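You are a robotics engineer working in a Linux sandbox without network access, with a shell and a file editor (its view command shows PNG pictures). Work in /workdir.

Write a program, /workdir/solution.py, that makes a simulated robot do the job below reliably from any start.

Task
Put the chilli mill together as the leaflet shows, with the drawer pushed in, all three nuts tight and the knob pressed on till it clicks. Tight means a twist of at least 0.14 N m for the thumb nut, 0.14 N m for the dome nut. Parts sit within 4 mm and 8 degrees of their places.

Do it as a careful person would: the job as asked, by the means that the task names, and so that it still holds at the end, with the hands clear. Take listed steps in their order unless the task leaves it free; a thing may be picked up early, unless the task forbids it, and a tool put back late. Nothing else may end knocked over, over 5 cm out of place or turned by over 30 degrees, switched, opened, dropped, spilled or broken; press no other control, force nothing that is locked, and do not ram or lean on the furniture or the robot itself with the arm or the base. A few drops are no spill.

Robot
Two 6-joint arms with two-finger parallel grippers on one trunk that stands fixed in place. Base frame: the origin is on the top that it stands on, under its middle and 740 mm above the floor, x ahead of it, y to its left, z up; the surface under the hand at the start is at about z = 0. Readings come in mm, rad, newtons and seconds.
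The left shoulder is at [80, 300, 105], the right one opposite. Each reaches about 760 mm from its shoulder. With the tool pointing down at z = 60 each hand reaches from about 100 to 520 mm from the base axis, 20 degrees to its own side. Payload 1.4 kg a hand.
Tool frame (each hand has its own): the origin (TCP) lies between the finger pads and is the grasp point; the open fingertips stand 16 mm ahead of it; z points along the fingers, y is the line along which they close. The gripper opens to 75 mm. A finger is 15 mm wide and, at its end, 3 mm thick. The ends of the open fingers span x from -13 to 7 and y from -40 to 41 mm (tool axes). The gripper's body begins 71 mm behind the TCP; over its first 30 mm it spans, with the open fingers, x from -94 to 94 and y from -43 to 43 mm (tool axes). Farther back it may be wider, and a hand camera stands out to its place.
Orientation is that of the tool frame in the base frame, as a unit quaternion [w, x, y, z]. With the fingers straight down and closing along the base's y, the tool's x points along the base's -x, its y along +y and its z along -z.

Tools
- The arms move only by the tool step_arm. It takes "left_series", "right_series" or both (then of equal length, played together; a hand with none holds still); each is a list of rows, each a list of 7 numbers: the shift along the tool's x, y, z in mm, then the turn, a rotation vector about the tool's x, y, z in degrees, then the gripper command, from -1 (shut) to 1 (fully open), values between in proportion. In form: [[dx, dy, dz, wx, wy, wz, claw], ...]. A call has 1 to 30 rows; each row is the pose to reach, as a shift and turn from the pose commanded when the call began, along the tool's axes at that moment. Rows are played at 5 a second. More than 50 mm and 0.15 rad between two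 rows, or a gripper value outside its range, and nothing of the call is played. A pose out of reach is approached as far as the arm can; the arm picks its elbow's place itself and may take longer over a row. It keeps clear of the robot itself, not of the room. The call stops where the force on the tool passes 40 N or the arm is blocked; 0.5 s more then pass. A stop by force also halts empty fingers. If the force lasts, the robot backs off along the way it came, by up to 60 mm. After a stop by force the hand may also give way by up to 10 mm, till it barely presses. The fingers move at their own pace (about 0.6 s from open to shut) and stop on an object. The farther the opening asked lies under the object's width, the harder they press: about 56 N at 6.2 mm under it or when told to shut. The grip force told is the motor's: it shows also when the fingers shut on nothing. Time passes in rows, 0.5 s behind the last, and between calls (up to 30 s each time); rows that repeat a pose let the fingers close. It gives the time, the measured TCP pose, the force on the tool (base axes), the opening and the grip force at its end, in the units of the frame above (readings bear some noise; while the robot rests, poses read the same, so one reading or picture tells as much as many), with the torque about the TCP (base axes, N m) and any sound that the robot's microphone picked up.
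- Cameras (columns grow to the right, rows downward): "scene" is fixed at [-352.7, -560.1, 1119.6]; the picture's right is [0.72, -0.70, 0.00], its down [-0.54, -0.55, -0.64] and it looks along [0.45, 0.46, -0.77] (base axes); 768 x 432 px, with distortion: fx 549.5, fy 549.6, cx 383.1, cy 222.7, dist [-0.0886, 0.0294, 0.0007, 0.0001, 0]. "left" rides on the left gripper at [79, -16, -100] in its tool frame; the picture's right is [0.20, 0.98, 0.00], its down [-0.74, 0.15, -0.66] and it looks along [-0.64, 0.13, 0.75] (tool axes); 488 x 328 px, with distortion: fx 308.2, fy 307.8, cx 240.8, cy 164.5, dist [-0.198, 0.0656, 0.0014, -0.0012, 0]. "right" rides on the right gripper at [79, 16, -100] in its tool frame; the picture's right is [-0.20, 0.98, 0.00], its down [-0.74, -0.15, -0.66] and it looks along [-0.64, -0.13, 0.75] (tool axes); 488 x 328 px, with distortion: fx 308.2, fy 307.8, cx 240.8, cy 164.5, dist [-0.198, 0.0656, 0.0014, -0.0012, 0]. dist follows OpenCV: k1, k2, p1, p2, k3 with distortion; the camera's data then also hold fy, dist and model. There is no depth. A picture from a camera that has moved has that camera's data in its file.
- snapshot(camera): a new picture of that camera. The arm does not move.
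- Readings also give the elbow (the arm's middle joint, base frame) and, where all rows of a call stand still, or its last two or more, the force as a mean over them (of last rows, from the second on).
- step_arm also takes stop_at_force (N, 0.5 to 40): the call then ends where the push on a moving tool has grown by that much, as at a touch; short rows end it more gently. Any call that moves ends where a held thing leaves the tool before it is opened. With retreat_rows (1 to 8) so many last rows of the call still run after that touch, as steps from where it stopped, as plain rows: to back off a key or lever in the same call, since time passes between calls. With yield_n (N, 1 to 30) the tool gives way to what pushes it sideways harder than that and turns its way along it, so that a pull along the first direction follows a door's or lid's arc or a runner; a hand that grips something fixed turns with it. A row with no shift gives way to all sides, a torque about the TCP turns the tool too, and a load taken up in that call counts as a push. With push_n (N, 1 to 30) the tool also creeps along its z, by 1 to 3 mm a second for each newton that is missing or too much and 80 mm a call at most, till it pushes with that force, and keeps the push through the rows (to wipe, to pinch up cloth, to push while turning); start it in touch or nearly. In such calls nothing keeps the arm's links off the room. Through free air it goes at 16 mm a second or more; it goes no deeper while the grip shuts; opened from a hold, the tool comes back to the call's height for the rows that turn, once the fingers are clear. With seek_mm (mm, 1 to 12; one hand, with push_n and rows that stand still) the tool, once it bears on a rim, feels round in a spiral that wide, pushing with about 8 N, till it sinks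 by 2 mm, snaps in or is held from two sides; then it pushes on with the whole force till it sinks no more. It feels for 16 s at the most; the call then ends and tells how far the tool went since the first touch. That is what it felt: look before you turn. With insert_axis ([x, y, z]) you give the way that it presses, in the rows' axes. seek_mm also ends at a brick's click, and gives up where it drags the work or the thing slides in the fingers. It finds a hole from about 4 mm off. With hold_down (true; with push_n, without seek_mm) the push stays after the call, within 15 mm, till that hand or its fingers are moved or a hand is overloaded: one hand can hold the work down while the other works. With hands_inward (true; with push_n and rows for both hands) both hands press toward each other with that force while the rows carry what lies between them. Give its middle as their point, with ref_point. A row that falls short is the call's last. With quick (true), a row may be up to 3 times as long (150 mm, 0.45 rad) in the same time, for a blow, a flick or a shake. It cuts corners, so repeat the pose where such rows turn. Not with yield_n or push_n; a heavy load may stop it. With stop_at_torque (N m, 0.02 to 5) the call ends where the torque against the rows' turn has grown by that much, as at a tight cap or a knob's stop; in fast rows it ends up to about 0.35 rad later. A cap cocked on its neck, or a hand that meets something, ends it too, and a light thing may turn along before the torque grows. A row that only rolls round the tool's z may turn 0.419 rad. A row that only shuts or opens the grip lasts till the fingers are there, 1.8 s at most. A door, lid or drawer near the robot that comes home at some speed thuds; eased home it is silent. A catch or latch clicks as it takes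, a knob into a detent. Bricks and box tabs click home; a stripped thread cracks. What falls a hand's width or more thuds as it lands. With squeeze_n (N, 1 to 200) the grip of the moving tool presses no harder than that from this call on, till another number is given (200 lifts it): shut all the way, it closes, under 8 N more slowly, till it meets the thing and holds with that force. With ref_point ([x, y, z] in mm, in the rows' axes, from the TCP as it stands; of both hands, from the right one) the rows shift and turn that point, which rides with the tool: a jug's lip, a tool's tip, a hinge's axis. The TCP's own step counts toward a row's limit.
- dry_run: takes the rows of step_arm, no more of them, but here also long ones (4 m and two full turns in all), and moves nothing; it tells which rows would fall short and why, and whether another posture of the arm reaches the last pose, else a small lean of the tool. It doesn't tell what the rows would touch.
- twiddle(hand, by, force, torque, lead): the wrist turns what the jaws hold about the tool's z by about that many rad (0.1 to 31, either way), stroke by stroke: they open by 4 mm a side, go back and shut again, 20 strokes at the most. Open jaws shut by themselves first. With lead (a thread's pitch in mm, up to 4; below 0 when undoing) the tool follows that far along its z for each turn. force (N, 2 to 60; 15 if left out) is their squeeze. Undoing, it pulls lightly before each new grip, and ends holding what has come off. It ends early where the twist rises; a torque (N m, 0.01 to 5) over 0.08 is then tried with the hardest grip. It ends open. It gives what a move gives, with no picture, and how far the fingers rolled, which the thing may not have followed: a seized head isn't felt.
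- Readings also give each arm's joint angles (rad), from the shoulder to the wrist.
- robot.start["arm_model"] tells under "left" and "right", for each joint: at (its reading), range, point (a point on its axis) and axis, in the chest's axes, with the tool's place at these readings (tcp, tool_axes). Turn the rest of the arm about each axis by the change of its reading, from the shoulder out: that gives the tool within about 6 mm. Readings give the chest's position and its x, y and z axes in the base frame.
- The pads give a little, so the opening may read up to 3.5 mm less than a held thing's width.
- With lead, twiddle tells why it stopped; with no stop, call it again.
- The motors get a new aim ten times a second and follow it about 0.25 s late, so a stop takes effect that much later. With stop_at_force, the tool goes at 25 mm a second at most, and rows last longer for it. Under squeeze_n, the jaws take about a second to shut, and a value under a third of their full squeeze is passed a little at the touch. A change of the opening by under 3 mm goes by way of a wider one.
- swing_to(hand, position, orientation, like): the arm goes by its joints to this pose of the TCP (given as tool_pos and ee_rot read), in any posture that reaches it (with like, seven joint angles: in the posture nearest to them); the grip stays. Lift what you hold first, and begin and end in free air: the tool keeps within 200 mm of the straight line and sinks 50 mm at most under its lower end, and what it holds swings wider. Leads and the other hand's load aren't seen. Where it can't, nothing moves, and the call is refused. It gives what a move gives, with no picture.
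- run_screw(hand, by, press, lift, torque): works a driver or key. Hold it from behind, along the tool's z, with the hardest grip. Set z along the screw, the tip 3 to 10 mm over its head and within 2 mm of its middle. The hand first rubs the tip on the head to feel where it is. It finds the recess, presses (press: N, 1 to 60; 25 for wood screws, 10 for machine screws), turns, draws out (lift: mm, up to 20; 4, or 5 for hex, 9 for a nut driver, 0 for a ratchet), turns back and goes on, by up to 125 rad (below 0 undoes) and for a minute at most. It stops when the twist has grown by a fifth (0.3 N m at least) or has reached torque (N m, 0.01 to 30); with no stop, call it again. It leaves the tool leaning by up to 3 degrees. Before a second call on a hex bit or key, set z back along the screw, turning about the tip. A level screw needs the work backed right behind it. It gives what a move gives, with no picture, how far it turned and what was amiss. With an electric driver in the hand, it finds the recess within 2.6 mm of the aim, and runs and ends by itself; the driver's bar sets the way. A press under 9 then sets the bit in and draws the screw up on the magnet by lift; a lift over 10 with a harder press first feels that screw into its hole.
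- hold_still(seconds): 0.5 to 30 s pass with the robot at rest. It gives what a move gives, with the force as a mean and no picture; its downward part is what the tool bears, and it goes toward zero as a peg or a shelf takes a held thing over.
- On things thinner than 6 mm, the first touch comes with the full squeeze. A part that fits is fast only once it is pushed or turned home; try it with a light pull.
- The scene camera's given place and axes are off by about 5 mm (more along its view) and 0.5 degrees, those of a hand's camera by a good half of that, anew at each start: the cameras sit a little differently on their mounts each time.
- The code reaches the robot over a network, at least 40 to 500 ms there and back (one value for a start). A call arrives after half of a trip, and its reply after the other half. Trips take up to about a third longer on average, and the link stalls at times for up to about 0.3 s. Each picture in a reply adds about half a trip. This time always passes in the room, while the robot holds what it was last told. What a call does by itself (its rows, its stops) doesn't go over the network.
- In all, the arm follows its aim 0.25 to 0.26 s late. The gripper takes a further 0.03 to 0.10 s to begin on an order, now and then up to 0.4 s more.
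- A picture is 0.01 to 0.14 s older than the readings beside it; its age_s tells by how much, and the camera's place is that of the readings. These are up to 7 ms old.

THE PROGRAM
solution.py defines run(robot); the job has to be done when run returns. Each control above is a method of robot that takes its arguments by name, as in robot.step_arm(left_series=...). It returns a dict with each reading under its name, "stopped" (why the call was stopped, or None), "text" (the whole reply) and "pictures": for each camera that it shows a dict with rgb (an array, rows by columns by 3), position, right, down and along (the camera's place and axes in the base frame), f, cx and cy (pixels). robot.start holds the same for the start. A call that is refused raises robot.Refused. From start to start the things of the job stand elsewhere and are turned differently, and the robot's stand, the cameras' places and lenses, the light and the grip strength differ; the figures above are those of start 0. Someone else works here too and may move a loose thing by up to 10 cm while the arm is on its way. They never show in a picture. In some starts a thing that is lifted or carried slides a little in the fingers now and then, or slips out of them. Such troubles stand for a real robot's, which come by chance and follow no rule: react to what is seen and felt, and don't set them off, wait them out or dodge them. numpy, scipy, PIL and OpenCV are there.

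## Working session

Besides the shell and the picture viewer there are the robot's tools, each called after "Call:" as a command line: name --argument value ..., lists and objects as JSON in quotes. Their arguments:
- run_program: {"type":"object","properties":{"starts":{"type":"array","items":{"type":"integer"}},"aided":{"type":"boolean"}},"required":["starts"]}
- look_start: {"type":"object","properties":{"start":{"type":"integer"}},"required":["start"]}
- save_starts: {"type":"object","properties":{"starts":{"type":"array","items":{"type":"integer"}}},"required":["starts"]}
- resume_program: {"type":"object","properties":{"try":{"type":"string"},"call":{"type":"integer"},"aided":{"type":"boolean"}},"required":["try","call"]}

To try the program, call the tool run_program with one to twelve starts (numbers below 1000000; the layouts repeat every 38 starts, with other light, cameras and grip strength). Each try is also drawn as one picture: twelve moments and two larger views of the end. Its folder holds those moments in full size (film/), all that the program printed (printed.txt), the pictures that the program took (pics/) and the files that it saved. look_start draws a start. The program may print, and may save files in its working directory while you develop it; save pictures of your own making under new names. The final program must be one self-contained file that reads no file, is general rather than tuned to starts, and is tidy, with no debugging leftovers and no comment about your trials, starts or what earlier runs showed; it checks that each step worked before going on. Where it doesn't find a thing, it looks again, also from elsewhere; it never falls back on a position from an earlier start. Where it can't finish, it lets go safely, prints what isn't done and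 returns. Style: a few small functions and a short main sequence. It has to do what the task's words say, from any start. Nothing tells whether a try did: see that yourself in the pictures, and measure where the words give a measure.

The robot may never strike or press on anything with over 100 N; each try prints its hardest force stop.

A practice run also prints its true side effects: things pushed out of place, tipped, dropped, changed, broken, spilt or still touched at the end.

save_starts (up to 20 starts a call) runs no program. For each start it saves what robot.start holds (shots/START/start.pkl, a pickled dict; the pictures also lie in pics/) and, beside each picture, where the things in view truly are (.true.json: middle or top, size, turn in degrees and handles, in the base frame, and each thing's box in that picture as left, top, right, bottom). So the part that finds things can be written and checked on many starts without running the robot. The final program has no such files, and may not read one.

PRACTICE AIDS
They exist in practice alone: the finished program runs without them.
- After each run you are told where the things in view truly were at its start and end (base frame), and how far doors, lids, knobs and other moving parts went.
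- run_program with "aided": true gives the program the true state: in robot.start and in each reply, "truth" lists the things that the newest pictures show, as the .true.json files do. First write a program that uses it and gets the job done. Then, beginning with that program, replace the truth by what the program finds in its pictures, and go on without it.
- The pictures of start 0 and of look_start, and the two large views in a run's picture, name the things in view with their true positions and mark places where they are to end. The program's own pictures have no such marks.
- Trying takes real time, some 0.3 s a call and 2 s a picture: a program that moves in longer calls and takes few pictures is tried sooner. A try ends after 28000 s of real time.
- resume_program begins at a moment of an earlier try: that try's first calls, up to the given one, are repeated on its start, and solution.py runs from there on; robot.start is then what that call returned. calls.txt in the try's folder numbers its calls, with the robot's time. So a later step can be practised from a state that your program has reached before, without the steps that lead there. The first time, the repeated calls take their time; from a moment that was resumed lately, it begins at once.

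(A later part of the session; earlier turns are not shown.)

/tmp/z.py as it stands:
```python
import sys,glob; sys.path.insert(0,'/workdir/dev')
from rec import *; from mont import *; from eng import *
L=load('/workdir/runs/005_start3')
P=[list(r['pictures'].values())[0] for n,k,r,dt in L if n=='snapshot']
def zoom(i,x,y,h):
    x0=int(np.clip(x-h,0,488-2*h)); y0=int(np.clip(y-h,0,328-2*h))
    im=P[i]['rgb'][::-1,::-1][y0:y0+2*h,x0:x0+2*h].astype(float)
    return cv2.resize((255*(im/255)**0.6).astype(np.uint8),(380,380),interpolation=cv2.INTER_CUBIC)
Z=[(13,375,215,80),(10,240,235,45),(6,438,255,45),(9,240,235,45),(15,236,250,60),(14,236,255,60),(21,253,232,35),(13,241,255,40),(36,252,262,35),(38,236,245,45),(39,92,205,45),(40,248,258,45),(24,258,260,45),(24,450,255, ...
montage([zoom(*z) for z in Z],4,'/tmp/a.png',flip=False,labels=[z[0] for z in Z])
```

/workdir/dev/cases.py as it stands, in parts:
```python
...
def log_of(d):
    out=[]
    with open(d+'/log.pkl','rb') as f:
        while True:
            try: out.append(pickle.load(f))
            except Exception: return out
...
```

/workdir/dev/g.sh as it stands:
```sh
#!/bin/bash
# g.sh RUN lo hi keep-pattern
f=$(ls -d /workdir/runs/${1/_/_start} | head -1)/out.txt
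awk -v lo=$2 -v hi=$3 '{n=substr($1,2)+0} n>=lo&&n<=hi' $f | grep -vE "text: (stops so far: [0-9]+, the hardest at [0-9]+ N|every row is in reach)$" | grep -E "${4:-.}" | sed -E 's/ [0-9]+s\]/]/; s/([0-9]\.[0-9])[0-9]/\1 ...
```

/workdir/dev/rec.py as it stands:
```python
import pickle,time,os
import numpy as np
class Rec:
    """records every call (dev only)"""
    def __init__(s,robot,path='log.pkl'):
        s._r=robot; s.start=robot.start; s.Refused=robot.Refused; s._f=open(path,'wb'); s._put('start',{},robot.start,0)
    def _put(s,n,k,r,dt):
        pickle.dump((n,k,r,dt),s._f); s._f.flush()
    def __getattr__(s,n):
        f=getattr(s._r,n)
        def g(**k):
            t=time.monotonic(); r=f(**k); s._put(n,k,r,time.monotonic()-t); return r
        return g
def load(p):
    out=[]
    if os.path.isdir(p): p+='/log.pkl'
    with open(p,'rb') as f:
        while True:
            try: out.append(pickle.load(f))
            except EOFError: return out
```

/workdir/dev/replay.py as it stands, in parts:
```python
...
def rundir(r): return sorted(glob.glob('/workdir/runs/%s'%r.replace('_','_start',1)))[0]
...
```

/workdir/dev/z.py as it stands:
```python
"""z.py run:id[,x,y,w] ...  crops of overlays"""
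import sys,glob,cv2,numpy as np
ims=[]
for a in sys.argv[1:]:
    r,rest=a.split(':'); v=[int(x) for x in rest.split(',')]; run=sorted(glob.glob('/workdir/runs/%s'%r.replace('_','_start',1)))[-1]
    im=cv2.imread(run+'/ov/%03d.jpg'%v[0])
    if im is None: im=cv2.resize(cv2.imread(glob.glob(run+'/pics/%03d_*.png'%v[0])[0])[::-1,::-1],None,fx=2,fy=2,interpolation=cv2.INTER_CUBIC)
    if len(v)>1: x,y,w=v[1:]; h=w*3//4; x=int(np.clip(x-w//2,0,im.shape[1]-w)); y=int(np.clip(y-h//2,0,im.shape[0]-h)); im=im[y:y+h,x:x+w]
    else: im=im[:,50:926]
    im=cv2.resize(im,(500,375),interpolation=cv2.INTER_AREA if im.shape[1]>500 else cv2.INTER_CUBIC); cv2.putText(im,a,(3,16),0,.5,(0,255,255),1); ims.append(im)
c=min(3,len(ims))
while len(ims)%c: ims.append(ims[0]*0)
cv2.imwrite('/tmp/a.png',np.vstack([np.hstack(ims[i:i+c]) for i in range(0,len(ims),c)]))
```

Call:
run_program --starts '[180,179,170,171,178,181,163,169,186,160,188,183]' --aided true

```text
start 180: the program ran to its end; ended at 1723 s after 945 calls; force stops 0; side effects: wing box leaflet was pushed out of place; picture: runs/025_start180/film.png
truly, at the start (base frame, mm): mill drawer middle [167.0, 675.0, 30.0], turned 109.0 degrees; burr spindle middle [395.0, 655.0, 71.0], turned -90.0 degrees; burr ring middle [452.0, 643.0, 19.0], turned -149.0 degrees; mill hopper middle [420.0, 250.0, 39.0], turned -118.0 degrees; hopper lid middle [307.0, 668.0, 21.0], turned -166.0 degrees; spacer ring middle [178.0, 571.0, 16.0], turned 166.0 degrees; mill crank middle [154.0, 240.0, 13.0], turned 92.0 degrees; thumb nut middle [420.0, 425.0, 18.0], turned 79.0 degrees; thumb nut middle [306.0, 154.0, 18.0], turned -31.0 degrees; dome nut middle [245.0, 357.0, 20.0], turned 52.0 degrees; crank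 knob middle [312.0, 357.0, 28.0], turned 133.0 degrees; dip tub middle [310.0, -200.0, 17.0], turned -90.0 degrees; leaflet middle [464.0, -380.0, 133.0], turned -90.0 degrees; mill case middle [310.0, 510.0, 59.0], turned -90.0 degrees; white prep board middle [335.0, 510.0, 5.0], turned -90.0 degrees; red drumette middle [270.0, -62.0, 18.0], turned 176.0 degrees
truly, at the end (base frame, mm): mill drawer middle [291.0, 511.0, 53.0], turned -90.0 degrees; mill hopper middle [316.0, 510.0, 119.0], turned -90.0 degrees; hopper lid middle [317.0, 510.0, 153.0], turned -175.0 degrees; spacer ring middle [317.0, 510.0, 169.0], turned 160.0 degrees; mill crank middle [317.0, 472.0, 188.0], turned -89.0 degrees; thumb nut middle [315.0, 444.0, 102.0], turned -48.0 degrees; thumb nut middle [315.0, 576.0, 102.0], turned -98.0 degrees; dome nut middle [316.0, 510.0, 197.0], turned 141.0 degrees; crank knob middle [317.0, 432.0, 199.0], turned 50.0 degrees; mill case middle [310.0, 510.0, 59.0], turned -90.0 degrees; white prep board middle [335.0, 510.0, 5.0], turned -90.0 degrees; dip tub middle [310.0, -200.0, 17.0], turned -90.0 degrees; leaflet middle [614.0, 538.0, 133.0], turned -92.0 degrees; leaflet middle [547.0, -286.0, 133.0], turned -95.0 degrees; red drumette middle [270.0, -62.0, 18.0], turned 176.0 degrees; brown drumette middle [270.0, 62.0, 18.0], turned -176.0 degrees
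8 crank : no grip on the crank leads to its place
8 crank : the crank has slid in the fingers
the mill is put together
calls 945 sim 1723 real 4070 cpu 224

start 179: the program ran to its end; ended at 2472 s after 659 calls; force stops 0; side effects: none; picture: runs/025_start179/film.png
truly, at the start (base frame, mm): mill drawer middle [352.0, 777.0, 31.0], turned 130.0 degrees; burr spindle middle [395.0, 555.0, 71.0], turned -90.0 degrees; burr ring middle [310.0, 619.0, 19.0], turned 90.0 degrees; mill hopper middle [265.0, 124.0, 39.0], turned -104.0 degrees; hopper lid middle [155.0, 449.0, 16.0], turned 149.0 degrees; spacer ring middle [435.0, 439.0, 16.0], turned -58.0 degrees; mill crank middle [137.0, 130.0, 18.0], turned 27.0 degrees; thumb nut middle [325.0, 282.0, 18.0], turned 177.0 degrees; thumb nut middle [361.0, 32.0, 18.0], turned -14.0 degrees; dome nut middle [456.0, 239.0, 20.0], turned 68.0 degrees; crank knob middle [450.0, 325.0, 28.0], turned 144.0 degrees; dip tub middle [310.0, -300.0, 17.0], turned -90.0 degrees; mill case middle [310.0, 410.0, 59.0], turned -90.0 degrees; red drumette middle [270.0, -162.0, 18.0], turned 176.0 degrees; white prep board middle [335.0, 410.0, 5.0], turned -90.0 degrees; yellow drumette middle [270.0, -99.0, 19.0], turned -2.0 degrees
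truly, at the end (base frame, mm): burr ring middle [310.0, 619.0, 19.0], turned 90.0 degrees; mill hopper middle [265.0, 124.0, 39.0], turned -104.0 degrees; hopper lid middle [226.0, 570.0, 21.0], turned 149.0 degrees; spacer ring middle [437.0, 439.0, 16.0], turned -58.0 degrees; mill crank middle [137.0, 130.0, 18.0], turned 27.0 degrees; thumb nut middle [325.0, 282.0, 18.0], turned 177.0 degrees; thumb nut middle [361.0, 32.0, 18.0], turned -14.0 degrees; dome nut middle [456.0, 239.0, 20.0], turned 68.0 degrees; crank knob middle [450.0, 325.0, 28.0], turned 144.0 degrees; leaflet middle [615.0, 410.0, 133.0], turned -90.0 degrees; mill case middle [310.0, 410.0, 59.0], turned -90.0 degrees; white prep board middle [335.0, 410.0, 5.0], turned -90.0 degrees; dip tub middle [310.0, -300.0, 17.0], turned -90.0 degrees; leaflet middle [464.0, -480.0, 133.0], turned -90.0 degrees; red drumette middle [270.0, -162.0, 18.0], turned 176.0 degrees; yellow drumette middle [270.0, -99.0, 19.0], turned -2.0 degrees
1 spindle : the spindle is not found
1 spindle : the spindle is not found
1 spindle : the spindle is not found
1 spindle : the spindle is not found
OVER TIME
calls 659 sim 2472 real 4051 cpu 1407

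start 170: the program ran to its end; ended at 1490 s after 750 calls; force stops 0; side effects: none; picture: runs/025_start170/film.png
truly, at the start (base frame, mm): mill drawer middle [341.0, 235.0, 31.0], turned -127.0 degrees; burr spindle middle [395.0, 55.0, 71.0], turned -90.0 degrees; burr ring middle [143.0, -188.0, 9.0], turned 19.0 degrees; mill hopper middle [345.0, -393.0, 39.0], turned -178.0 degrees; hopper lid middle [169.0, 137.0, 19.0], turned 147.0 degrees; spacer ring middle [170.0, -108.0, 14.0], turned 53.0 degrees; mill crank middle [119.0, 24.0, 13.0], turned 113.0 degrees; thumb nut middle [450.0, -156.0, 18.0], turned 104.0 degrees; thumb nut middle [205.0, -248.0, 18.0], turned -32.0 degrees; dome nut middle [456.0, -338.0, 20.0], turned 57.0 degrees; crank knob middle [491.0, -260.0, 28.0], turned 88.0 degrees; mill case middle [310.0, -90.0, 59.0], turned -90.0 degrees; white prep board middle [335.0, -90.0, 5.0], turned -90.0 degrees; leaflet middle [616.0, -93.0, 133.0], turned -90.0 degrees; yellow drumette middle [270.0, -599.0, 19.0], turned -2.0 degrees; oblong dish middle [270.0, -600.0, 6.0], turned 180.0 degrees
truly, at the end (base frame, mm): mill drawer middle [291.0, -89.0, 53.0], turned -90.0 degrees; mill hopper middle [316.0, -89.0, 119.0], turned -90.0 degrees; hopper lid middle [317.0, -90.0, 153.0], turned 90.0 degrees; spacer ring middle [317.0, -90.0, 169.0], turned 90.0 degrees; mill crank middle [315.0, -128.0, 188.0], turned -91.0 degrees; thumb nut middle [316.0, -156.0, 102.0], turned 18.0 degrees; thumb nut middle [315.0, -24.0, 102.0], turned -33.0 degrees; dome nut middle [316.0, -90.0, 197.0], turned 20.0 degrees; crank knob middle [314.0, -168.0, 198.0], turned 102.0 degrees; brown drumette middle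 [270.0, -538.0, 18.0], turned -176.0 degrees; yellow drumette middle [270.0, -599.0, 19.0], turned -2.0 degrees; oblong dish middle [270.0, -600.0, 6.0], turned 180.0 degrees; red drumette middle [270.0, -662.0, 18.0], turned 176.0 degrees; mill case middle [310.0, -90.0, 59.0], turned -90.0 degrees; white prep board middle [335.0, -90.0, 5.0], turned -90.0 degrees
the mill is put together
calls 750 sim 1490 real 3514 cpu 162

start 171: the program ran to its end; ended at 1376 s after 823 calls; force stops 0; side effects: none; picture: runs/025_start171/film.png
truly, at the start (base frame, mm): mill drawer middle [257.0, 358.0, 31.0], turned -178.0 degrees; burr spindle middle [395.0, 155.0, 71.0], turned -90.0 degrees; burr ring middle [195.0, 115.0, 19.0], turned 38.0 degrees; mill hopper middle [420.0, -253.0, 39.0], turned -65.0 degrees; hopper lid middle [302.0, 171.0, 21.0], turned 92.0 degrees; spacer ring middle [463.0, 93.0, 16.0], turned 173.0 degrees; mill crank middle [300.0, -224.0, 23.0], turned -126.0 degrees; thumb nut middle [374.0, -119.0, 18.0], turned -158.0 degrees; thumb nut middle [479.0, -104.0, 18.0], turned 135.0 degrees; dome nut middle [163.0, -188.0, 10.0], turned 162.0 degrees; crank knob middle [240.0, -310.0, 28.0], turned 22.0 degrees; oblong dish middle [270.0, -500.0, 6.0], turned 180.0 degrees; mill case middle [310.0, 10.0, 59.0], turned -90.0 degrees; white prep board middle [335.0, 10.0, 5.0], turned -90.0 degrees; red drumette middle [270.0, -562.0, 18.0], turned 176.0 degrees; leaflet middle [615.0, 10.0, 133.0], turned -90.0 degrees
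truly, at the end (base frame, mm): mill drawer middle [291.0, 10.0, 53.0], turned -90.0 degrees; mill hopper middle [316.0, 10.0, 119.0], turned -90.0 degrees; hopper lid middle [317.0, 11.0, 153.0], turned 90.0 degrees; spacer ring middle [317.0, 11.0, 169.0], turned 165.0 degrees; mill crank middle [317.0, -28.0, 187.0], turned -89.0 degrees; thumb nut middle [316.0, 76.0, 102.0], turned -60.0 degrees; thumb nut middle [315.0, -56.0, 102.0], turned 61.0 degrees; dome nut middle [316.0, 10.0, 197.0], turned 130.0 degrees; crank knob middle [317.0, -68.0, 198.0], turned 27.0 degrees; brown drumette middle [270.0, -438.0, 18.0], turned -176.0 degrees; yellow drumette middle [270.0, -499.0, 19.0], turned -2.0 degrees; oblong dish middle [270.0, -500.0, 6.0], turned 180.0 degrees; red drumette middle [270.0, -562.0, 18.0], turned 176.0 degrees; dip tub middle [310.0, -700.0, 17.0], turned -90.0 degrees
9 dome nut : there is no free way for the left arm
the mill is put together
calls 823 sim 1376 real 3527 cpu 146

start 178: the program ran to its end; ended at 1274 s after 737 calls; force stops 0; side effects: none; picture: runs/025_start178/film.png
truly, at the start (base frame, mm): mill drawer middle [280.0, 261.0, 31.0], turned 159.0 degrees; burr spindle middle [395.0, 55.0, 71.0], turned -90.0 degrees; burr ring middle [137.0, 64.0, 9.0], turned -57.0 degrees; mill hopper middle [372.0, -313.0, 39.0], turned -144.0 degrees; hopper lid middle [246.0, 146.0, 21.0], turned -96.0 degrees; spacer ring middle [480.0, -19.0, 16.0], turned 15.0 degrees; mill crank middle [439.0, -133.0, 23.0], turned -75.0 degrees; thumb nut middle [149.0, -24.0, 8.0], turned -26.0 degrees; thumb nut middle [158.0, -432.0, 8.0], turned -32.0 degrees; dome nut middle [322.0, -456.0, 20.0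], turned -167.0 degrees; crank knob middle [185.0, -92.0, 28.0], turned -54.0 degrees; mill case middle [310.0, -90.0, 59.0], turned -90.0 degrees; white prep board middle [335.0, -90.0, 5.0], turned -90.0 degrees; leaflet middle [615.0, -90.0, 133.0], turned -90.0 degrees; brown drumette middle [270.0, -538.0, 18.0], turned -176.0 degrees; yellow drumette middle [270.0, -599.0, 19.0], turned -2.0 degrees
truly, at the end (base frame, mm): mill drawer middle [291.0, -90.0, 53.0], turned -90.0 degrees; burr spindle middle [316.0, -90.0, 137.0], turned -157.0 degrees; mill hopper middle [316.0, -90.0, 119.0], turned -90.0 degrees; hopper lid middle [316.0, -90.0, 153.0], turned -90.0 degrees; spacer ring middle [316.0, -90.0, 169.0], turned 25.0 degrees; mill crank middle [317.0, -128.0, 188.0], turned -89.0 degrees; thumb nut middle [315.0, -24.0, 102.0], turned -165.0 degrees; thumb nut middle [315.0, -156.0, 102.0], turned -104.0 degrees; dome nut middle [316.0, -90.0, 197.0], turned 132.0 degrees; crank knob middle [318.0, -168.0, 198.0], turned -122.0 degrees; brown drumette middle [270.0, -538.0, 18.0], turned -176.0 degrees; yellow drumette middle [270.0, -599.0, 19.0], turned -2.0 degrees; oblong dish middle [270.0, -600.0, 6.0], turned 180.0 degrees; red drumette middle [270.0, -662.0, 18.0], turned 176.0 degrees; mill case middle [310.0, -90.0, 59.0], turned -90.0 degrees; white prep board middle [335.0, -90.0, 5.0], turned -90.0 degrees
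the mill is put together
calls 737 sim 1274 real 3384 cpu 149

start 181: the program ran to its end; ended at 1790 s after 886 calls; force stops 0; side effects: none; picture: runs/025_start181/film.png
truly, at the start (base frame, mm): mill drawer middle [265.0, 323.0, 31.0], turned 71.0 degrees; burr spindle middle [395.0, 155.0, 71.0], turned -90.0 degrees; burr ring middle [442.0, 235.0, 19.0], turned -116.0 degrees; mill hopper middle [448.0, -168.0, 39.0], turned 93.0 degrees; hopper lid middle [144.0, 208.0, 11.0], turned 178.0 degrees; spacer ring middle [325.0, 139.0, 16.0], turned -161.0 degrees; mill crank middle [158.0, -1.0, 20.0], turned -129.0 degrees; thumb nut middle [336.0, 198.0, 18.0], turned -77.0 degrees; thumb nut middle [165.0, -194.0, 10.0], turned 13.0 degrees; dome nut middle [271.0, -216.0, 20.0], turned -14.0 degrees; crank knob middle [233.0, -135.0, 28.0], turned 19.0 degrees; yellow drumette middle [270.0, -499.0, 19.0], turned -2.0 degrees; oblong dish middle [270.0, -500.0, 6.0], turned 180.0 degrees; mill case middle [310.0, 10.0, 59.0], turned -90.0 degrees; white prep board middle [335.0, 10.0, 5.0], turned -90.0 degrees; red drumette middle [270.0, -562.0, 18.0], turned 176.0 degrees
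truly, at the end (base frame, mm): mill drawer middle [291.0, 9.0, 53.0], turned -90.0 degrees; mill hopper middle [316.0, 10.0, 119.0], turned 90.0 degrees; hopper lid middle [316.0, 9.0, 153.0], turned 89.0 degrees; spacer ring middle [316.0, 9.0, 169.0], turned -142.0 degrees; mill crank middle [315.0, -30.0, 187.0], turned -91.0 degrees; thumb nut middle [316.0, 76.0, 102.0], turned 144.0 degrees; thumb nut middle [315.0, -56.0, 102.0], turned 167.0 degrees; dome nut middle [316.0, 8.0, 197.0], turned -107.0 degrees; crank knob middle [315.0, -70.0, 198.0], turned 63.0 degrees; brown drumette middle [270.0, -438.0, 18.0], turned -176.0 degrees; yellow drumette middle [270.0, -499.0, 19.0], turned -2.0 degrees; oblong dish middle [270.0, -500.0, 6.0], turned 180.0 degrees; red drumette middle [270.0, -562.0, 18.0], turned 176.0 degrees; dip tub middle [310.0, -700.0, 17.0], turned -90.0 degrees
the mill is put together
calls 886 sim 1790 real 4157 cpu 303

start 163: the program ran to its end; ended at 1510 s after 768 calls; force stops 0; side effects: none; picture: runs/025_start163/film.png
truly, at the start (base frame, mm): mill drawer middle [290.0, 188.0, 31.0], turned 162.0 degrees; burr spindle middle [395.0, 155.0, 71.0], turned -90.0 degrees; burr ring middle [149.0, 147.0, 9.0], turned -19.0 degrees; mill hopper middle [431.0, -209.0, 39.0], turned -102.0 degrees; hopper lid middle [421.0, 250.0, 21.0], turned 50.0 degrees; spacer ring middle [109.0, 65.0, 6.0], turned 60.0 degrees; mill crank middle [218.0, -193.0, 23.0], turned -145.0 degrees; thumb nut middle [165.0, -297.0, 11.0], turned -176.0 degrees; thumb nut middle [205.0, -81.0, 18.0], turned 89.0 degrees; dome nut middle [490.0, -43.0, 20.0], turned 109.0 degrees; crank knob middle [123.0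, -219.0, 18.0], turned -76.0 degrees; oblong dish middle [270.0, -500.0, 6.0], turned 180.0 degrees; mill case middle [310.0, 10.0, 59.0], turned -90.0 degrees; white prep board middle [335.0, 10.0, 5.0], turned -90.0 degrees; red drumette middle [270.0, -562.0, 18.0], turned 176.0 degrees; leaflet middle [618.0, -7.0, 133.0], turned -90.0 degrees
truly, at the end (base frame, mm): mill drawer middle [291.0, 10.0, 53.0], turned -90.0 degrees; mill hopper middle [316.0, 10.0, 119.0], turned -90.0 degrees; hopper lid middle [316.0, 9.0, 153.0], turned 60.0 degrees; spacer ring middle [316.0, 8.0, 169.0], turned 136.0 degrees; mill crank middle [316.0, -30.0, 187.0], turned -89.0 degrees; thumb nut middle [315.0, -56.0, 102.0], turned 65.0 degrees; thumb nut middle [315.0, 76.0, 102.0], turned -73.0 degrees; dome nut middle [316.0, 8.0, 197.0], turned -83.0 degrees; crank knob middle [317.0, -70.0, 198.0], turned 2.0 degrees; brown drumette middle [270.0, -438.0, 18.0], turned -176.0 degrees; yellow drumette middle [270.0, -499.0, 19.0], turned -2.0 degrees; oblong dish middle [270.0, -500.0, 6.0], turned 180.0 degrees; red drumette middle [270.0, -562.0, 18.0], turned 176.0 degrees; dip tub middle [310.0, -700.0, 17.0], turned -90.0 degrees
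the mill is put together
calls 768 sim 1510 real 3671 cpu 163

start 169: the program ran to its end; ended at 2348 s after 1005 calls; force stops 0; side effects: none; picture: runs/025_start169/film.png
truly, at the start (base frame, mm): mill drawer middle [300.0, 261.0, 31.0], turned 28.0 degrees; burr spindle middle [395.0, 55.0, 71.0], turned -90.0 degrees; burr ring middle [136.0, 56.0, 9.0], turned 144.0 degrees; mill hopper middle [349.0, -254.0, 39.0], turned 26.0 degrees; hopper lid middle [241.0, 121.0, 21.0], turned -78.0 degrees; spacer ring middle [395.0, 218.0, 16.0], turned -168.0 degrees; mill crank middle [156.0, -421.0, 20.0], turned 142.0 degrees; thumb nut middle [473.0, -192.0, 18.0], turned -64.0 degrees; thumb nut middle [412.0, -14.0, 18.0], turned 27.0 degrees; dome nut middle [207.0, -87.0, 20.0], turned 61.0 degrees; crank knob middle [152.0, -250.0, 13.0], turned -85.0 degrees; mill case middle [310.0, -90.0, 59.0], turned -90.0 degrees; white prep board middle [335.0, -90.0, 5.0], turned -90.0 degrees; leaflet middle [611.0, -87.0, 133.0], turned -89.0 degrees; brown drumette middle [270.0, -538.0, 18.0], turned -176.0 degrees; yellow drumette middle [270.0, -599.0, 19.0], turned -2.0 degrees
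truly, at the end (base frame, mm): mill drawer middle [291.0, -90.0, 53.0], turned -90.0 degrees; mill hopper middle [316.0, -90.0, 119.0], turned 90.0 degrees; hopper lid middle [317.0, -91.0, 153.0], turned -60.0 degrees; spacer ring middle [317.0, -91.0, 169.0], turned -173.0 degrees; mill crank middle [316.0, -130.0, 187.0], turned -92.0 degrees; thumb nut middle [315.0, -24.0, 102.0], turned -162.0 degrees; thumb nut middle [315.0, -156.0, 102.0], turned -131.0 degrees; dome nut middle [317.0, -92.0, 198.0], turned 153.0 degrees; crank knob middle [315.0, -170.0, 197.0], turned 126.0 degrees; brown drumette middle [270.0, -538.0, 18.0], turned -176.0 degrees; yellow drumette middle [270.0, -599.0, 19.0], turned -2.0 degrees; oblong dish middle [270.0, -600.0, 6.0], turned 180.0 degrees; red drumette middle [270.0, -662.0, 18.0], turned 176.0 degrees; mill case middle [310.0, -90.0, 59.0], turned -90.0 degrees; white prep board middle [335.0, -90.0, 5.0], turned -90.0 degrees
8 crank : the crank is not in the fingers
10 knob : the knob is not on its seat
the mill is put together
calls 1005 sim 2348 real 4605 cpu 331

start 186: the program ran to its end; ended at 1371 s after 821 calls; force stops 0; side effects: none; picture: runs/025_start186/film.png
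truly, at the start (base frame, mm): mill drawer middle [261.0, 484.0, 31.0], turned 171.0 degrees; burr spindle middle [395.0, 255.0, 71.0], turned -90.0 degrees; burr ring middle [203.0, 352.0, 19.0], turned 47.0 degrees; mill hopper middle [390.0, -88.0, 39.0], turned 83.0 degrees; hopper lid middle [330.0, 259.0, 21.0], turned -104.0 degrees; spacer ring middle [431.0, 183.0, 16.0], turned 167.0 degrees; mill crank middle [437.0, 84.0, 23.0], turned -84.0 degrees; thumb nut middle [287.0, -53.0, 18.0], turned -88.0 degrees; thumb nut middle [147.0, -167.0, 8.0], turned 73.0 degrees; dome nut middle [289.0, -144.0, 20.0], turned -35.0 degrees; crank knob middle [126.0, -22.0, 18.0], turned -144.0 degrees; brown drumette middle [270.0, -338.0, 18.0], turned -176.0 degrees; mill case middle [310.0, 110.0, 59.0], turned -90.0 degrees; oblong dish middle [270.0, -400.0, 6.0], turned 180.0 degrees; white prep board middle [335.0, 110.0, 5.0], turned -90.0 degrees; dip tub middle [310.0, -600.0, 17.0], turned -90.0 degrees
truly, at the end (base frame, mm): mill drawer middle [291.0, 111.0, 53.0], turned -90.0 degrees; mill hopper middle [316.0, 110.0, 119.0], turned 90.0 degrees; hopper lid middle [316.0, 109.0, 153.0], turned -90.0 degrees; spacer ring middle [317.0, 108.0, 169.0], turned 175.0 degrees; mill crank middle [315.0, 70.0, 187.0], turned -92.0 degrees; thumb nut middle [315.0, 176.0, 102.0], turned 106.0 degrees; thumb nut middle [315.0, 44.0, 102.0], turned 140.0 degrees; dome nut middle [316.0, 108.0, 197.0], turned -162.0 degrees; crank knob middle [313.0, 30.0, 198.0], turned -152.0 degrees; yellow drumette middle [270.0, -399.0, 19.0], turned -2.0 degrees; red drumette middle [270.0, -462.0, 18.0], turned 176.0 degrees; brown drumette middle [270.0, -338.0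, 18.0], turned -176.0 degrees; oblong dish middle [270.0, -400.0, 6.0], turned 180.0 degrees; dip tub middle [310.0, -600.0, 17.0], turned -90.0 degrees; mill case middle [310.0, 110.0, 59.0], turned -90.0 degrees; white prep board middle [335.0, 110.0, 5.0], turned -90.0 degrees
2 burr ring : the burr ring is not on its seat
the mill is put together
calls 821 sim 1370 real 3602 cpu 129

start 160: the program ran to its end; ended at 1834 s after 830 calls; force stops 0; side effects: none; picture: runs/025_start160/film.png
truly, at the start (base frame, mm): mill drawer middle [277.0, 405.0, 29.0], turned -69.0 degrees; burr spindle middle [395.0, 155.0, 71.0], turned -90.0 degrees; burr ring middle [290.0, -151.0, 19.0], turned 107.0 degrees; mill hopper middle [357.0, -278.0, 39.0], turned 171.0 degrees; hopper lid middle [462.0, 181.0, 21.0], turned -112.0 degrees; spacer ring middle [430.0, 66.0, 16.0], turned 12.0 degrees; mill crank middle [137.0, 127.0, 19.0], turned 163.0 degrees; thumb nut middle [181.0, 7.0, 18.0], turned 87.0 degrees; thumb nut middle [145.0, -119.0, 8.0], turned -154.0 degrees; dome nut middle [177.0, -286.0, 20.0], turned 175.0 degrees; crank knob middle [236.0, -367.0, 28.0], turned 46.0 degrees; brown drumette middle [270.0, -438.0, 18.0], turned -176.0 degrees; oblong dish middle [270.0, -500.0, 6.0], turned 180.0 degrees; mill case middle [310.0, 10.0, 59.0], turned -90.0 degrees; white prep board middle [335.0, 10.0, 5.0], turned -90.0 degrees; leaflet middle [615.0, 10.0, 133.0], turned -90.0 degrees
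truly, at the end (base frame, mm): mill drawer middle [291.0, 11.0, 53.0], turned -90.0 degrees; mill hopper middle [316.0, 11.0, 119.0], turned -90.0 degrees; hopper lid middle [316.0, 9.0, 153.0], turned -150.0 degrees; spacer ring middle [316.0, 9.0, 169.0], turned 7.0 degrees; mill crank middle [317.0, -30.0, 187.0], turned -89.0 degrees; thumb nut middle [315.0, 76.0, 102.0], turned -148.0 degrees; thumb nut middle [316.0, -56.0, 102.0], turned 169.0 degrees; dome nut middle [316.0, 8.0, 197.0], turned -19.0 degrees; crank knob middle [318.0, -70.0, 198.0], turned 174.0 degrees; brown drumette middle [270.0, -438.0, 18.0], turned -176.0 degrees; yellow drumette middle [270.0, -499.0, 19.0], turned -2.0 degrees; oblong dish middle [270.0, -500.0, 6.0], turned 180.0 degrees; red drumette middle [270.0, -562.0, 18.0], turned 176.0 degrees; dip tub middle [310.0, -700.0, 17.0], turned -90.0 degrees
8 crank : no grip on the crank leads to its place
the mill is put together
calls 830 sim 1833 real 4245 cpu 224

start 188: the program ran to its end; ended at 1377 s after 798 calls; force stops 0; side effects: none; picture: runs/025_start188/film.png
truly, at the start (base frame, mm): mill drawer middle [179.0, 183.0, 31.0], turned 67.0 degrees; burr spindle middle [395.0, 55.0, 71.0], turned -90.0 degrees; burr ring middle [168.0, -233.0, 17.0], turned -149.0 degrees; mill hopper middle [344.0, -307.0, 39.0], turned -90.0 degrees; hopper lid middle [405.0, 171.0, 21.0], turned -150.0 degrees; spacer ring middle [94.0, 23.0, 6.0], turned -135.0 degrees; mill crank middle [239.0, 43.0, 23.0], turned 3.0 degrees; thumb nut middle [447.0, -13.0, 18.0], turned -90.0 degrees; thumb nut middle [250.0, -355.0, 18.0], turned 78.0 degrees; dome nut middle [193.0, -151.0, 20.0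], turned -143.0 degrees; crank knob middle [229.0, -227.0, 28.0], turned -86.0 degrees; mill case middle [310.0, -90.0, 59.0], turned -90.0 degrees; white prep board middle [335.0, -90.0, 5.0], turned -90.0 degrees; leaflet middle [615.0, -107.0, 133.0], turned -91.0 degrees; oblong dish middle [270.0, -600.0, 6.0], turned 180.0 degrees; red drumette middle [270.0, -662.0, 18.0], turned 176.0 degrees
truly, at the end (base frame, mm): mill drawer middle [291.0, -89.0, 53.0], turned -90.0 degrees; burr spindle middle [316.0, -90.0, 137.0], turned -97.0 degrees; mill hopper middle [316.0, -90.0, 119.0], turned -90.0 degrees; hopper lid middle [317.0, -90.0, 153.0], turned -150.0 degrees; spacer ring middle [317.0, -90.0, 169.0], turned -52.0 degrees; mill crank middle [316.0, -128.0, 188.0], turned -92.0 degrees; thumb nut middle [315.0, -156.0, 102.0], turned 129.0 degrees; thumb nut middle [316.0, -24.0, 102.0], turned -94.0 degrees; dome nut middle [317.0, -91.0, 197.0], turned 96.0 degrees; crank knob middle [315.0, -168.0, 199.0], turned 174.0 degrees; brown drumette middle [270.0, -538.0, 18.0], turned -176.0 degrees; yellow drumette middle [270.0, -599.0, 19.0], turned -2.0 degrees; oblong dish middle [270.0, -600.0, 6.0], turned 180.0 degrees; red drumette middle [270.0, -662.0, 18.0], turned 176.0 degrees; mill case middle [310.0, -90.0, 59.0], turned -90.0 degrees; white prep board middle [335.0, -90.0, 5.0], turned -90.0 degrees
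the mill is put together
calls 798 sim 1377 real 3579 cpu 146

start 183: the program ran to its end; ended at 2348 s after 1173 calls; force stops 0; side effects: none; picture: runs/025_start183/film.png
truly, at the start (base frame, mm): mill drawer middle [428.0, 227.0, 31.0], turned 81.0 degrees; burr spindle middle [395.0, 155.0, 71.0], turned -90.0 degrees; burr ring middle [278.0, 160.0, 19.0], turned -35.0 degrees; mill hopper middle [434.0, -129.0, 39.0], turned 93.0 degrees; spacer ring middle [167.0, 227.0, 12.0], turned -115.0 degrees; mill crank middle [121.0, -11.0, 13.0], turned 112.0 degrees; thumb nut middle [160.0, -339.0, 8.0], turned 117.0 degrees; thumb nut middle [287.0, -199.0, 18.0], turned 146.0 degrees; dome nut middle [346.0, -416.0, 12.0], turned 168.0 degrees; crank knob middle [197.0, -189.0, 28.0], turned -22.0 degrees; brown drumette middle [270.0, -438.0, 18.0], turned -176.0 degrees; oblong dish middle [270.0, -500.0, 6.0], turned -180.0 degrees; mill case middle [310.0, 10.0, 59.0], turned -90.0 degrees; white prep board middle [335.0, 10.0, 5.0], turned -90.0 degrees; leaflet middle [615.0, 49.0, 133.0], turned -88.0 degrees; dip tub middle [310.0, -700.0, 17.0], turned -90.0 degrees
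truly, at the end (base frame, mm): mill drawer middle [291.0, 10.0, 53.0], turned -90.0 degrees; mill hopper middle [315.0, 10.0, 119.0], turned 90.0 degrees; hopper lid middle [317.0, 10.0, 153.0], turned 0.0 degrees; spacer ring middle [317.0, 10.0, 169.0], turned 119.0 degrees; mill crank middle [316.0, -28.0, 188.0], turned -90.0 degrees; thumb nut middle [315.0, -56.0, 102.0], turned -48.0 degrees; thumb nut middle [316.0, 76.0, 102.0], turned 6.0 degrees; dome nut middle [316.0, 10.0, 197.0], turned -91.0 degrees; crank knob middle [316.0, -68.0, 199.0], turned 37.0 degrees; brown drumette middle [269.0, -438.0, 18.0], turned -176.0 degrees; yellow drumette middle [270.0, -499.0, 19.0], turned -2.0 degrees; oblong dish middle [270.0, -500.0, 6.0], turned -180.0 degrees; red drumette middle [270.0, -562.0, 18.0], turned 176.0 degrees; dip tub middle [310.0, -700.0, 17.0], turned -90.0 degrees
2 burr ring : the left arm does not get to its place
2 burr ring : the burr ring has slid in the fingers
2 burr ring : the left arm was stopped on its way
5 thumb nut : the fingers do not close on the thumb nut
8 crank : the right arm was stopped on its way
8 crank : the right arm was stopped on its way
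the mill is put together
calls 1173 sim 2348 real 4564 cpu 470
```

```bash
cd /workdir/dev; ./g.sh 025_179 0 330 'STEP|DONE|TROUBLE|SEARCHED|identify|recognise|close_look|LIKELI|approach|MILL' 230 | head -70
```

```text
[0] STEP survey
[7] MILL [309.7 414.9 9.9 -0 0.0 0.5]
[10] identify [313 639 19] False -> burr ring [303 621 19] lean 4 0.5
[10] identify [143 457 9] False -> lid [148 452 15] lean 13 0.6
[10] identify [436 320 19] False -> knob [445 330 28] lean 1 0.6
[10] recognise 6 left; missing ['drawer', 'spindle', 'burr ring', 'hopper', 'thumb nut', 'spacer ring', 'crank', 'dome nut']
[12] identify [453 248 19] False -> dome nut [451 245 20] lean 0 0.8
[12] identify [328 295 19] False -> thumb nut [321 288 17] lean 1 0.6
[12] identify [282 187 19] False -> hopper [262 128 41] lean 0 0.6
[12] identify [359 47 19] False -> thumb nut [360 37 18] lean 0 0.6
[12] recognise 4 left; missing ['drawer', 'spindle', 'burr ring', 'spacer ring', 'crank']
[14] identify [399 820 9] False -> drawer [343 783 30] lean 0 0.6
[14] identify [313 639 19] False -> burr ring [303 623 19] lean 2 0.4
[14] recognise 1 left; missing ['spindle', 'burr ring', 'spacer ring', 'crank']
[17] identify [431 456 19] False -> spacer ring [430 447 15] lean 0 0.6
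[17] recognise 5 left; missing ['spindle', 'burr ring', 'crank']
[20] identify [317 635 19] False -> burr ring [301 624 19] lean 4 0.5
[20] identify [505 605 9] False -> spindle [389 562 69] lean 1 0.6
[20] recognise 3 left; missing ['crank']
[22] identify [102 117 9] False -> crank [137 134 21] lean 5 0.4
[22] identify [158 145 9] False -> crank [137 136 21] lean 4 0.5
[22] recognise 3 left; missing ['crank']
[24] recognise 0 left; missing ['crank']
[26] recognise 2 left; missing ['crank']
[28] identify [106 117 9] False -> crank [137 133 20] lean 3 0.4
[28] identify [154 141 9] False -> crank [140 134 22] lean 7 0.4
[28] recognise 2 left; missing ['crank']
[30] recognise 0 left; missing ['crank']
[33] recognise 1 left; missing ['crank']
[33] identify [102 117 9] True -> crank [138 137 13] lean 167 0.5
[33] identify [158 145 9] True -> crank [137 136 21] lean 4 0.5
[33] identify [505 609 9] True -> crank [549 621 11] lean 112 0.4
[33] identify [106 117 9] True -> crank [141 137 14] lean 171 0.4
[33] identify [154 141 9] True -> crank [140 134 22] lean 7 0.4
[33] close_look [158 145 9]
[36] identify [106 121 9] True -> crank [133 135 18] lean 8 0.6
[36] recognise 0 left; missing []
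[36] SEARCHED ['lid [148 453 15] lean 13', 'knob [446 331 28] lean 0', 'dome nut [452 245 21] lean 0', 'thumb nut [320 287 18] lean 0', 'hopper [262 129 40] lean 0', 'thumb nut [359 38 18] lean 0', 'drawer [343 783 30] lean 0', 's
[36] DONE survey
[36] STEP 0 drawer
[42] approach ['lid'] -> True
[58] SEARCHED ['lid [220 573 22] lean 1', 'knob [446 331 28] lean 0', 'dome nut [452 245 21] lean 0', 'thumb nut [320 287 18] lean 0', 'hopper [262 129 40] lean 0', 'thumb nut [359 38 18] lean 0', 'drawer [343 783 30] lean 0', 'sp
[63] approach ['drawer'] -> True
[89] approach ['drawer'] -> True
[116] close_look [235 414 53]
[119] DONE 0 drawer
[119] STEP 1 spindle
[126] approach ['spindle'] -> False
[126] close_look [388 561 19]
[129] recognise 3 left; missing ['spindle']
[131] recognise 4 left; missing ['spindle']
[133] recognise 3 left; missing ['spindle']
[136] recognise 7 left; missing ['spindle']
[139] recognise 1 left; missing ['spindle']
[141] recognise 3 left; missing ['spindle']
[143] recognise 0 left; missing ['spindle']
[145] recognise 3 left; missing ['spindle']
[147] recognise 0 left; missing ['spindle']
[150] recognise 2 left; missing ['spindle']
[153] recognise 2 left; missing ['spindle']
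[155] recognise 6 left; missing ['spindle']
[157] recognise 2 left; missing ['spindle']
[157] identify [507 441 9] True -> spindle [428 456 46] lean 124 0.5
[157] identify [507 485 9] True -> spindle [436 442 44] lean 121 0.4
[157] identify [507 417 9] True -> spindle [440 452 39] lean 122 0.4
[157] identify [507 477 9] True -> spindle [440 453 39] lean 122 0.4
[157] close_look [507 441 9]
[159] recognise 0 left; missing ['spindle']
[159] close_look [507 441 9]
[161] recognise 4 left; missing ['spindle']
```

View /workdir/runs/025_start180/film.png

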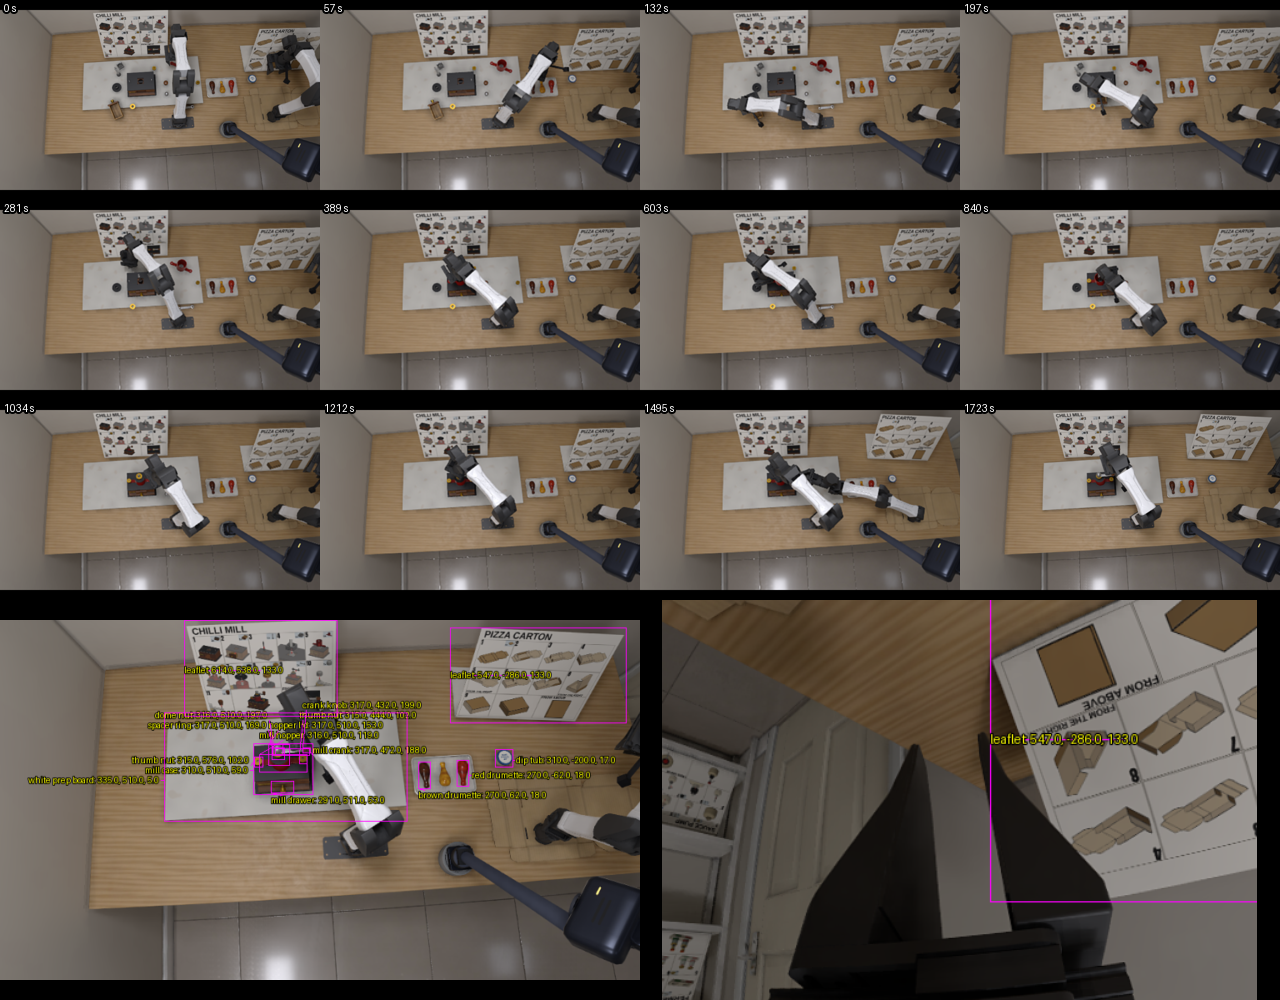

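```bash
cd /workdir/dev; cat > tr.py <<'EOF'
"""tr.py run name : changes of the true pose of things"""
from cases import *
L=log_of(rundir(sys.argv[1])); last={}
for n,e in enumerate(L):
    for t in e[2].get('truth',[]) or []:
        if any(k in t['name'] for k in sys.argv[2:]):
            v=(*t['centre'],t.get('tilt',0)); p=last.get(t['name'])
            if p is None or np.abs(np.subtract(v,p)).max()>2: print(n,'%.0fs'%e[2].get('time',0),t['name'],t['centre'],'yaw',t['yaw'],'tilt',t.get('tilt')); last[t['name']]=v
EOF
python tr.py 025_179 spindle; ./g.sh 025_179 112 130 '.' 200; python z.py 025_179:126 025_179:129 025_179:136 025_179:131 025_179:133 025_179:155
```

```text
0 0s burr spindle [395.0, 555.0, 71.0] yaw -90.0 tilt 0
70 221s burr spindle [390.0, 475.0, 19.0] yaw 11.0 tilt 95
[114] settle 3 miss [-0.5 0 -0.3] slack 0.4 
[116] close_look [235 414 53]
[119] sight left s60 l1727 [0.2 -1.0 0.6 -0.2 0.1 0.3]
[119] fit drawer s51 l578 [-0.1 0.7 -0.3 0.5 -0.5 -0.1] at [279.8 415.6 31.1] lean 0.7 yaw 0.4
[119] DONE 0 drawer
[119] CHECKPOINT 1
[119] STEP 1 spindle
[119] plan ['spindle'] -> left 0.0 tilt 15 az 41
[126] sight left s86 l413 [-0.4 0.7 -0.7 -0.0 -0.1 -0.1]
[126] fit spindle s9 l589 [-8.6 3.4 0.0 0.0 0.0 -5.0] at [379.6 564.0 10.2] lean 0.1 yaw -2.9
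[126] fit spindle s8 l560 [-4.0 8.6 10.1 0.1 0.1 -2.2] at [384.1 569.4 20.3] lean 0.2 yaw -0.1
[126] NOT TRACKED spindle
[126] approach ['spindle'] -> False
[126] close_look [388 561 19]
[129] recognise 3 left; missing ['spindle']
```

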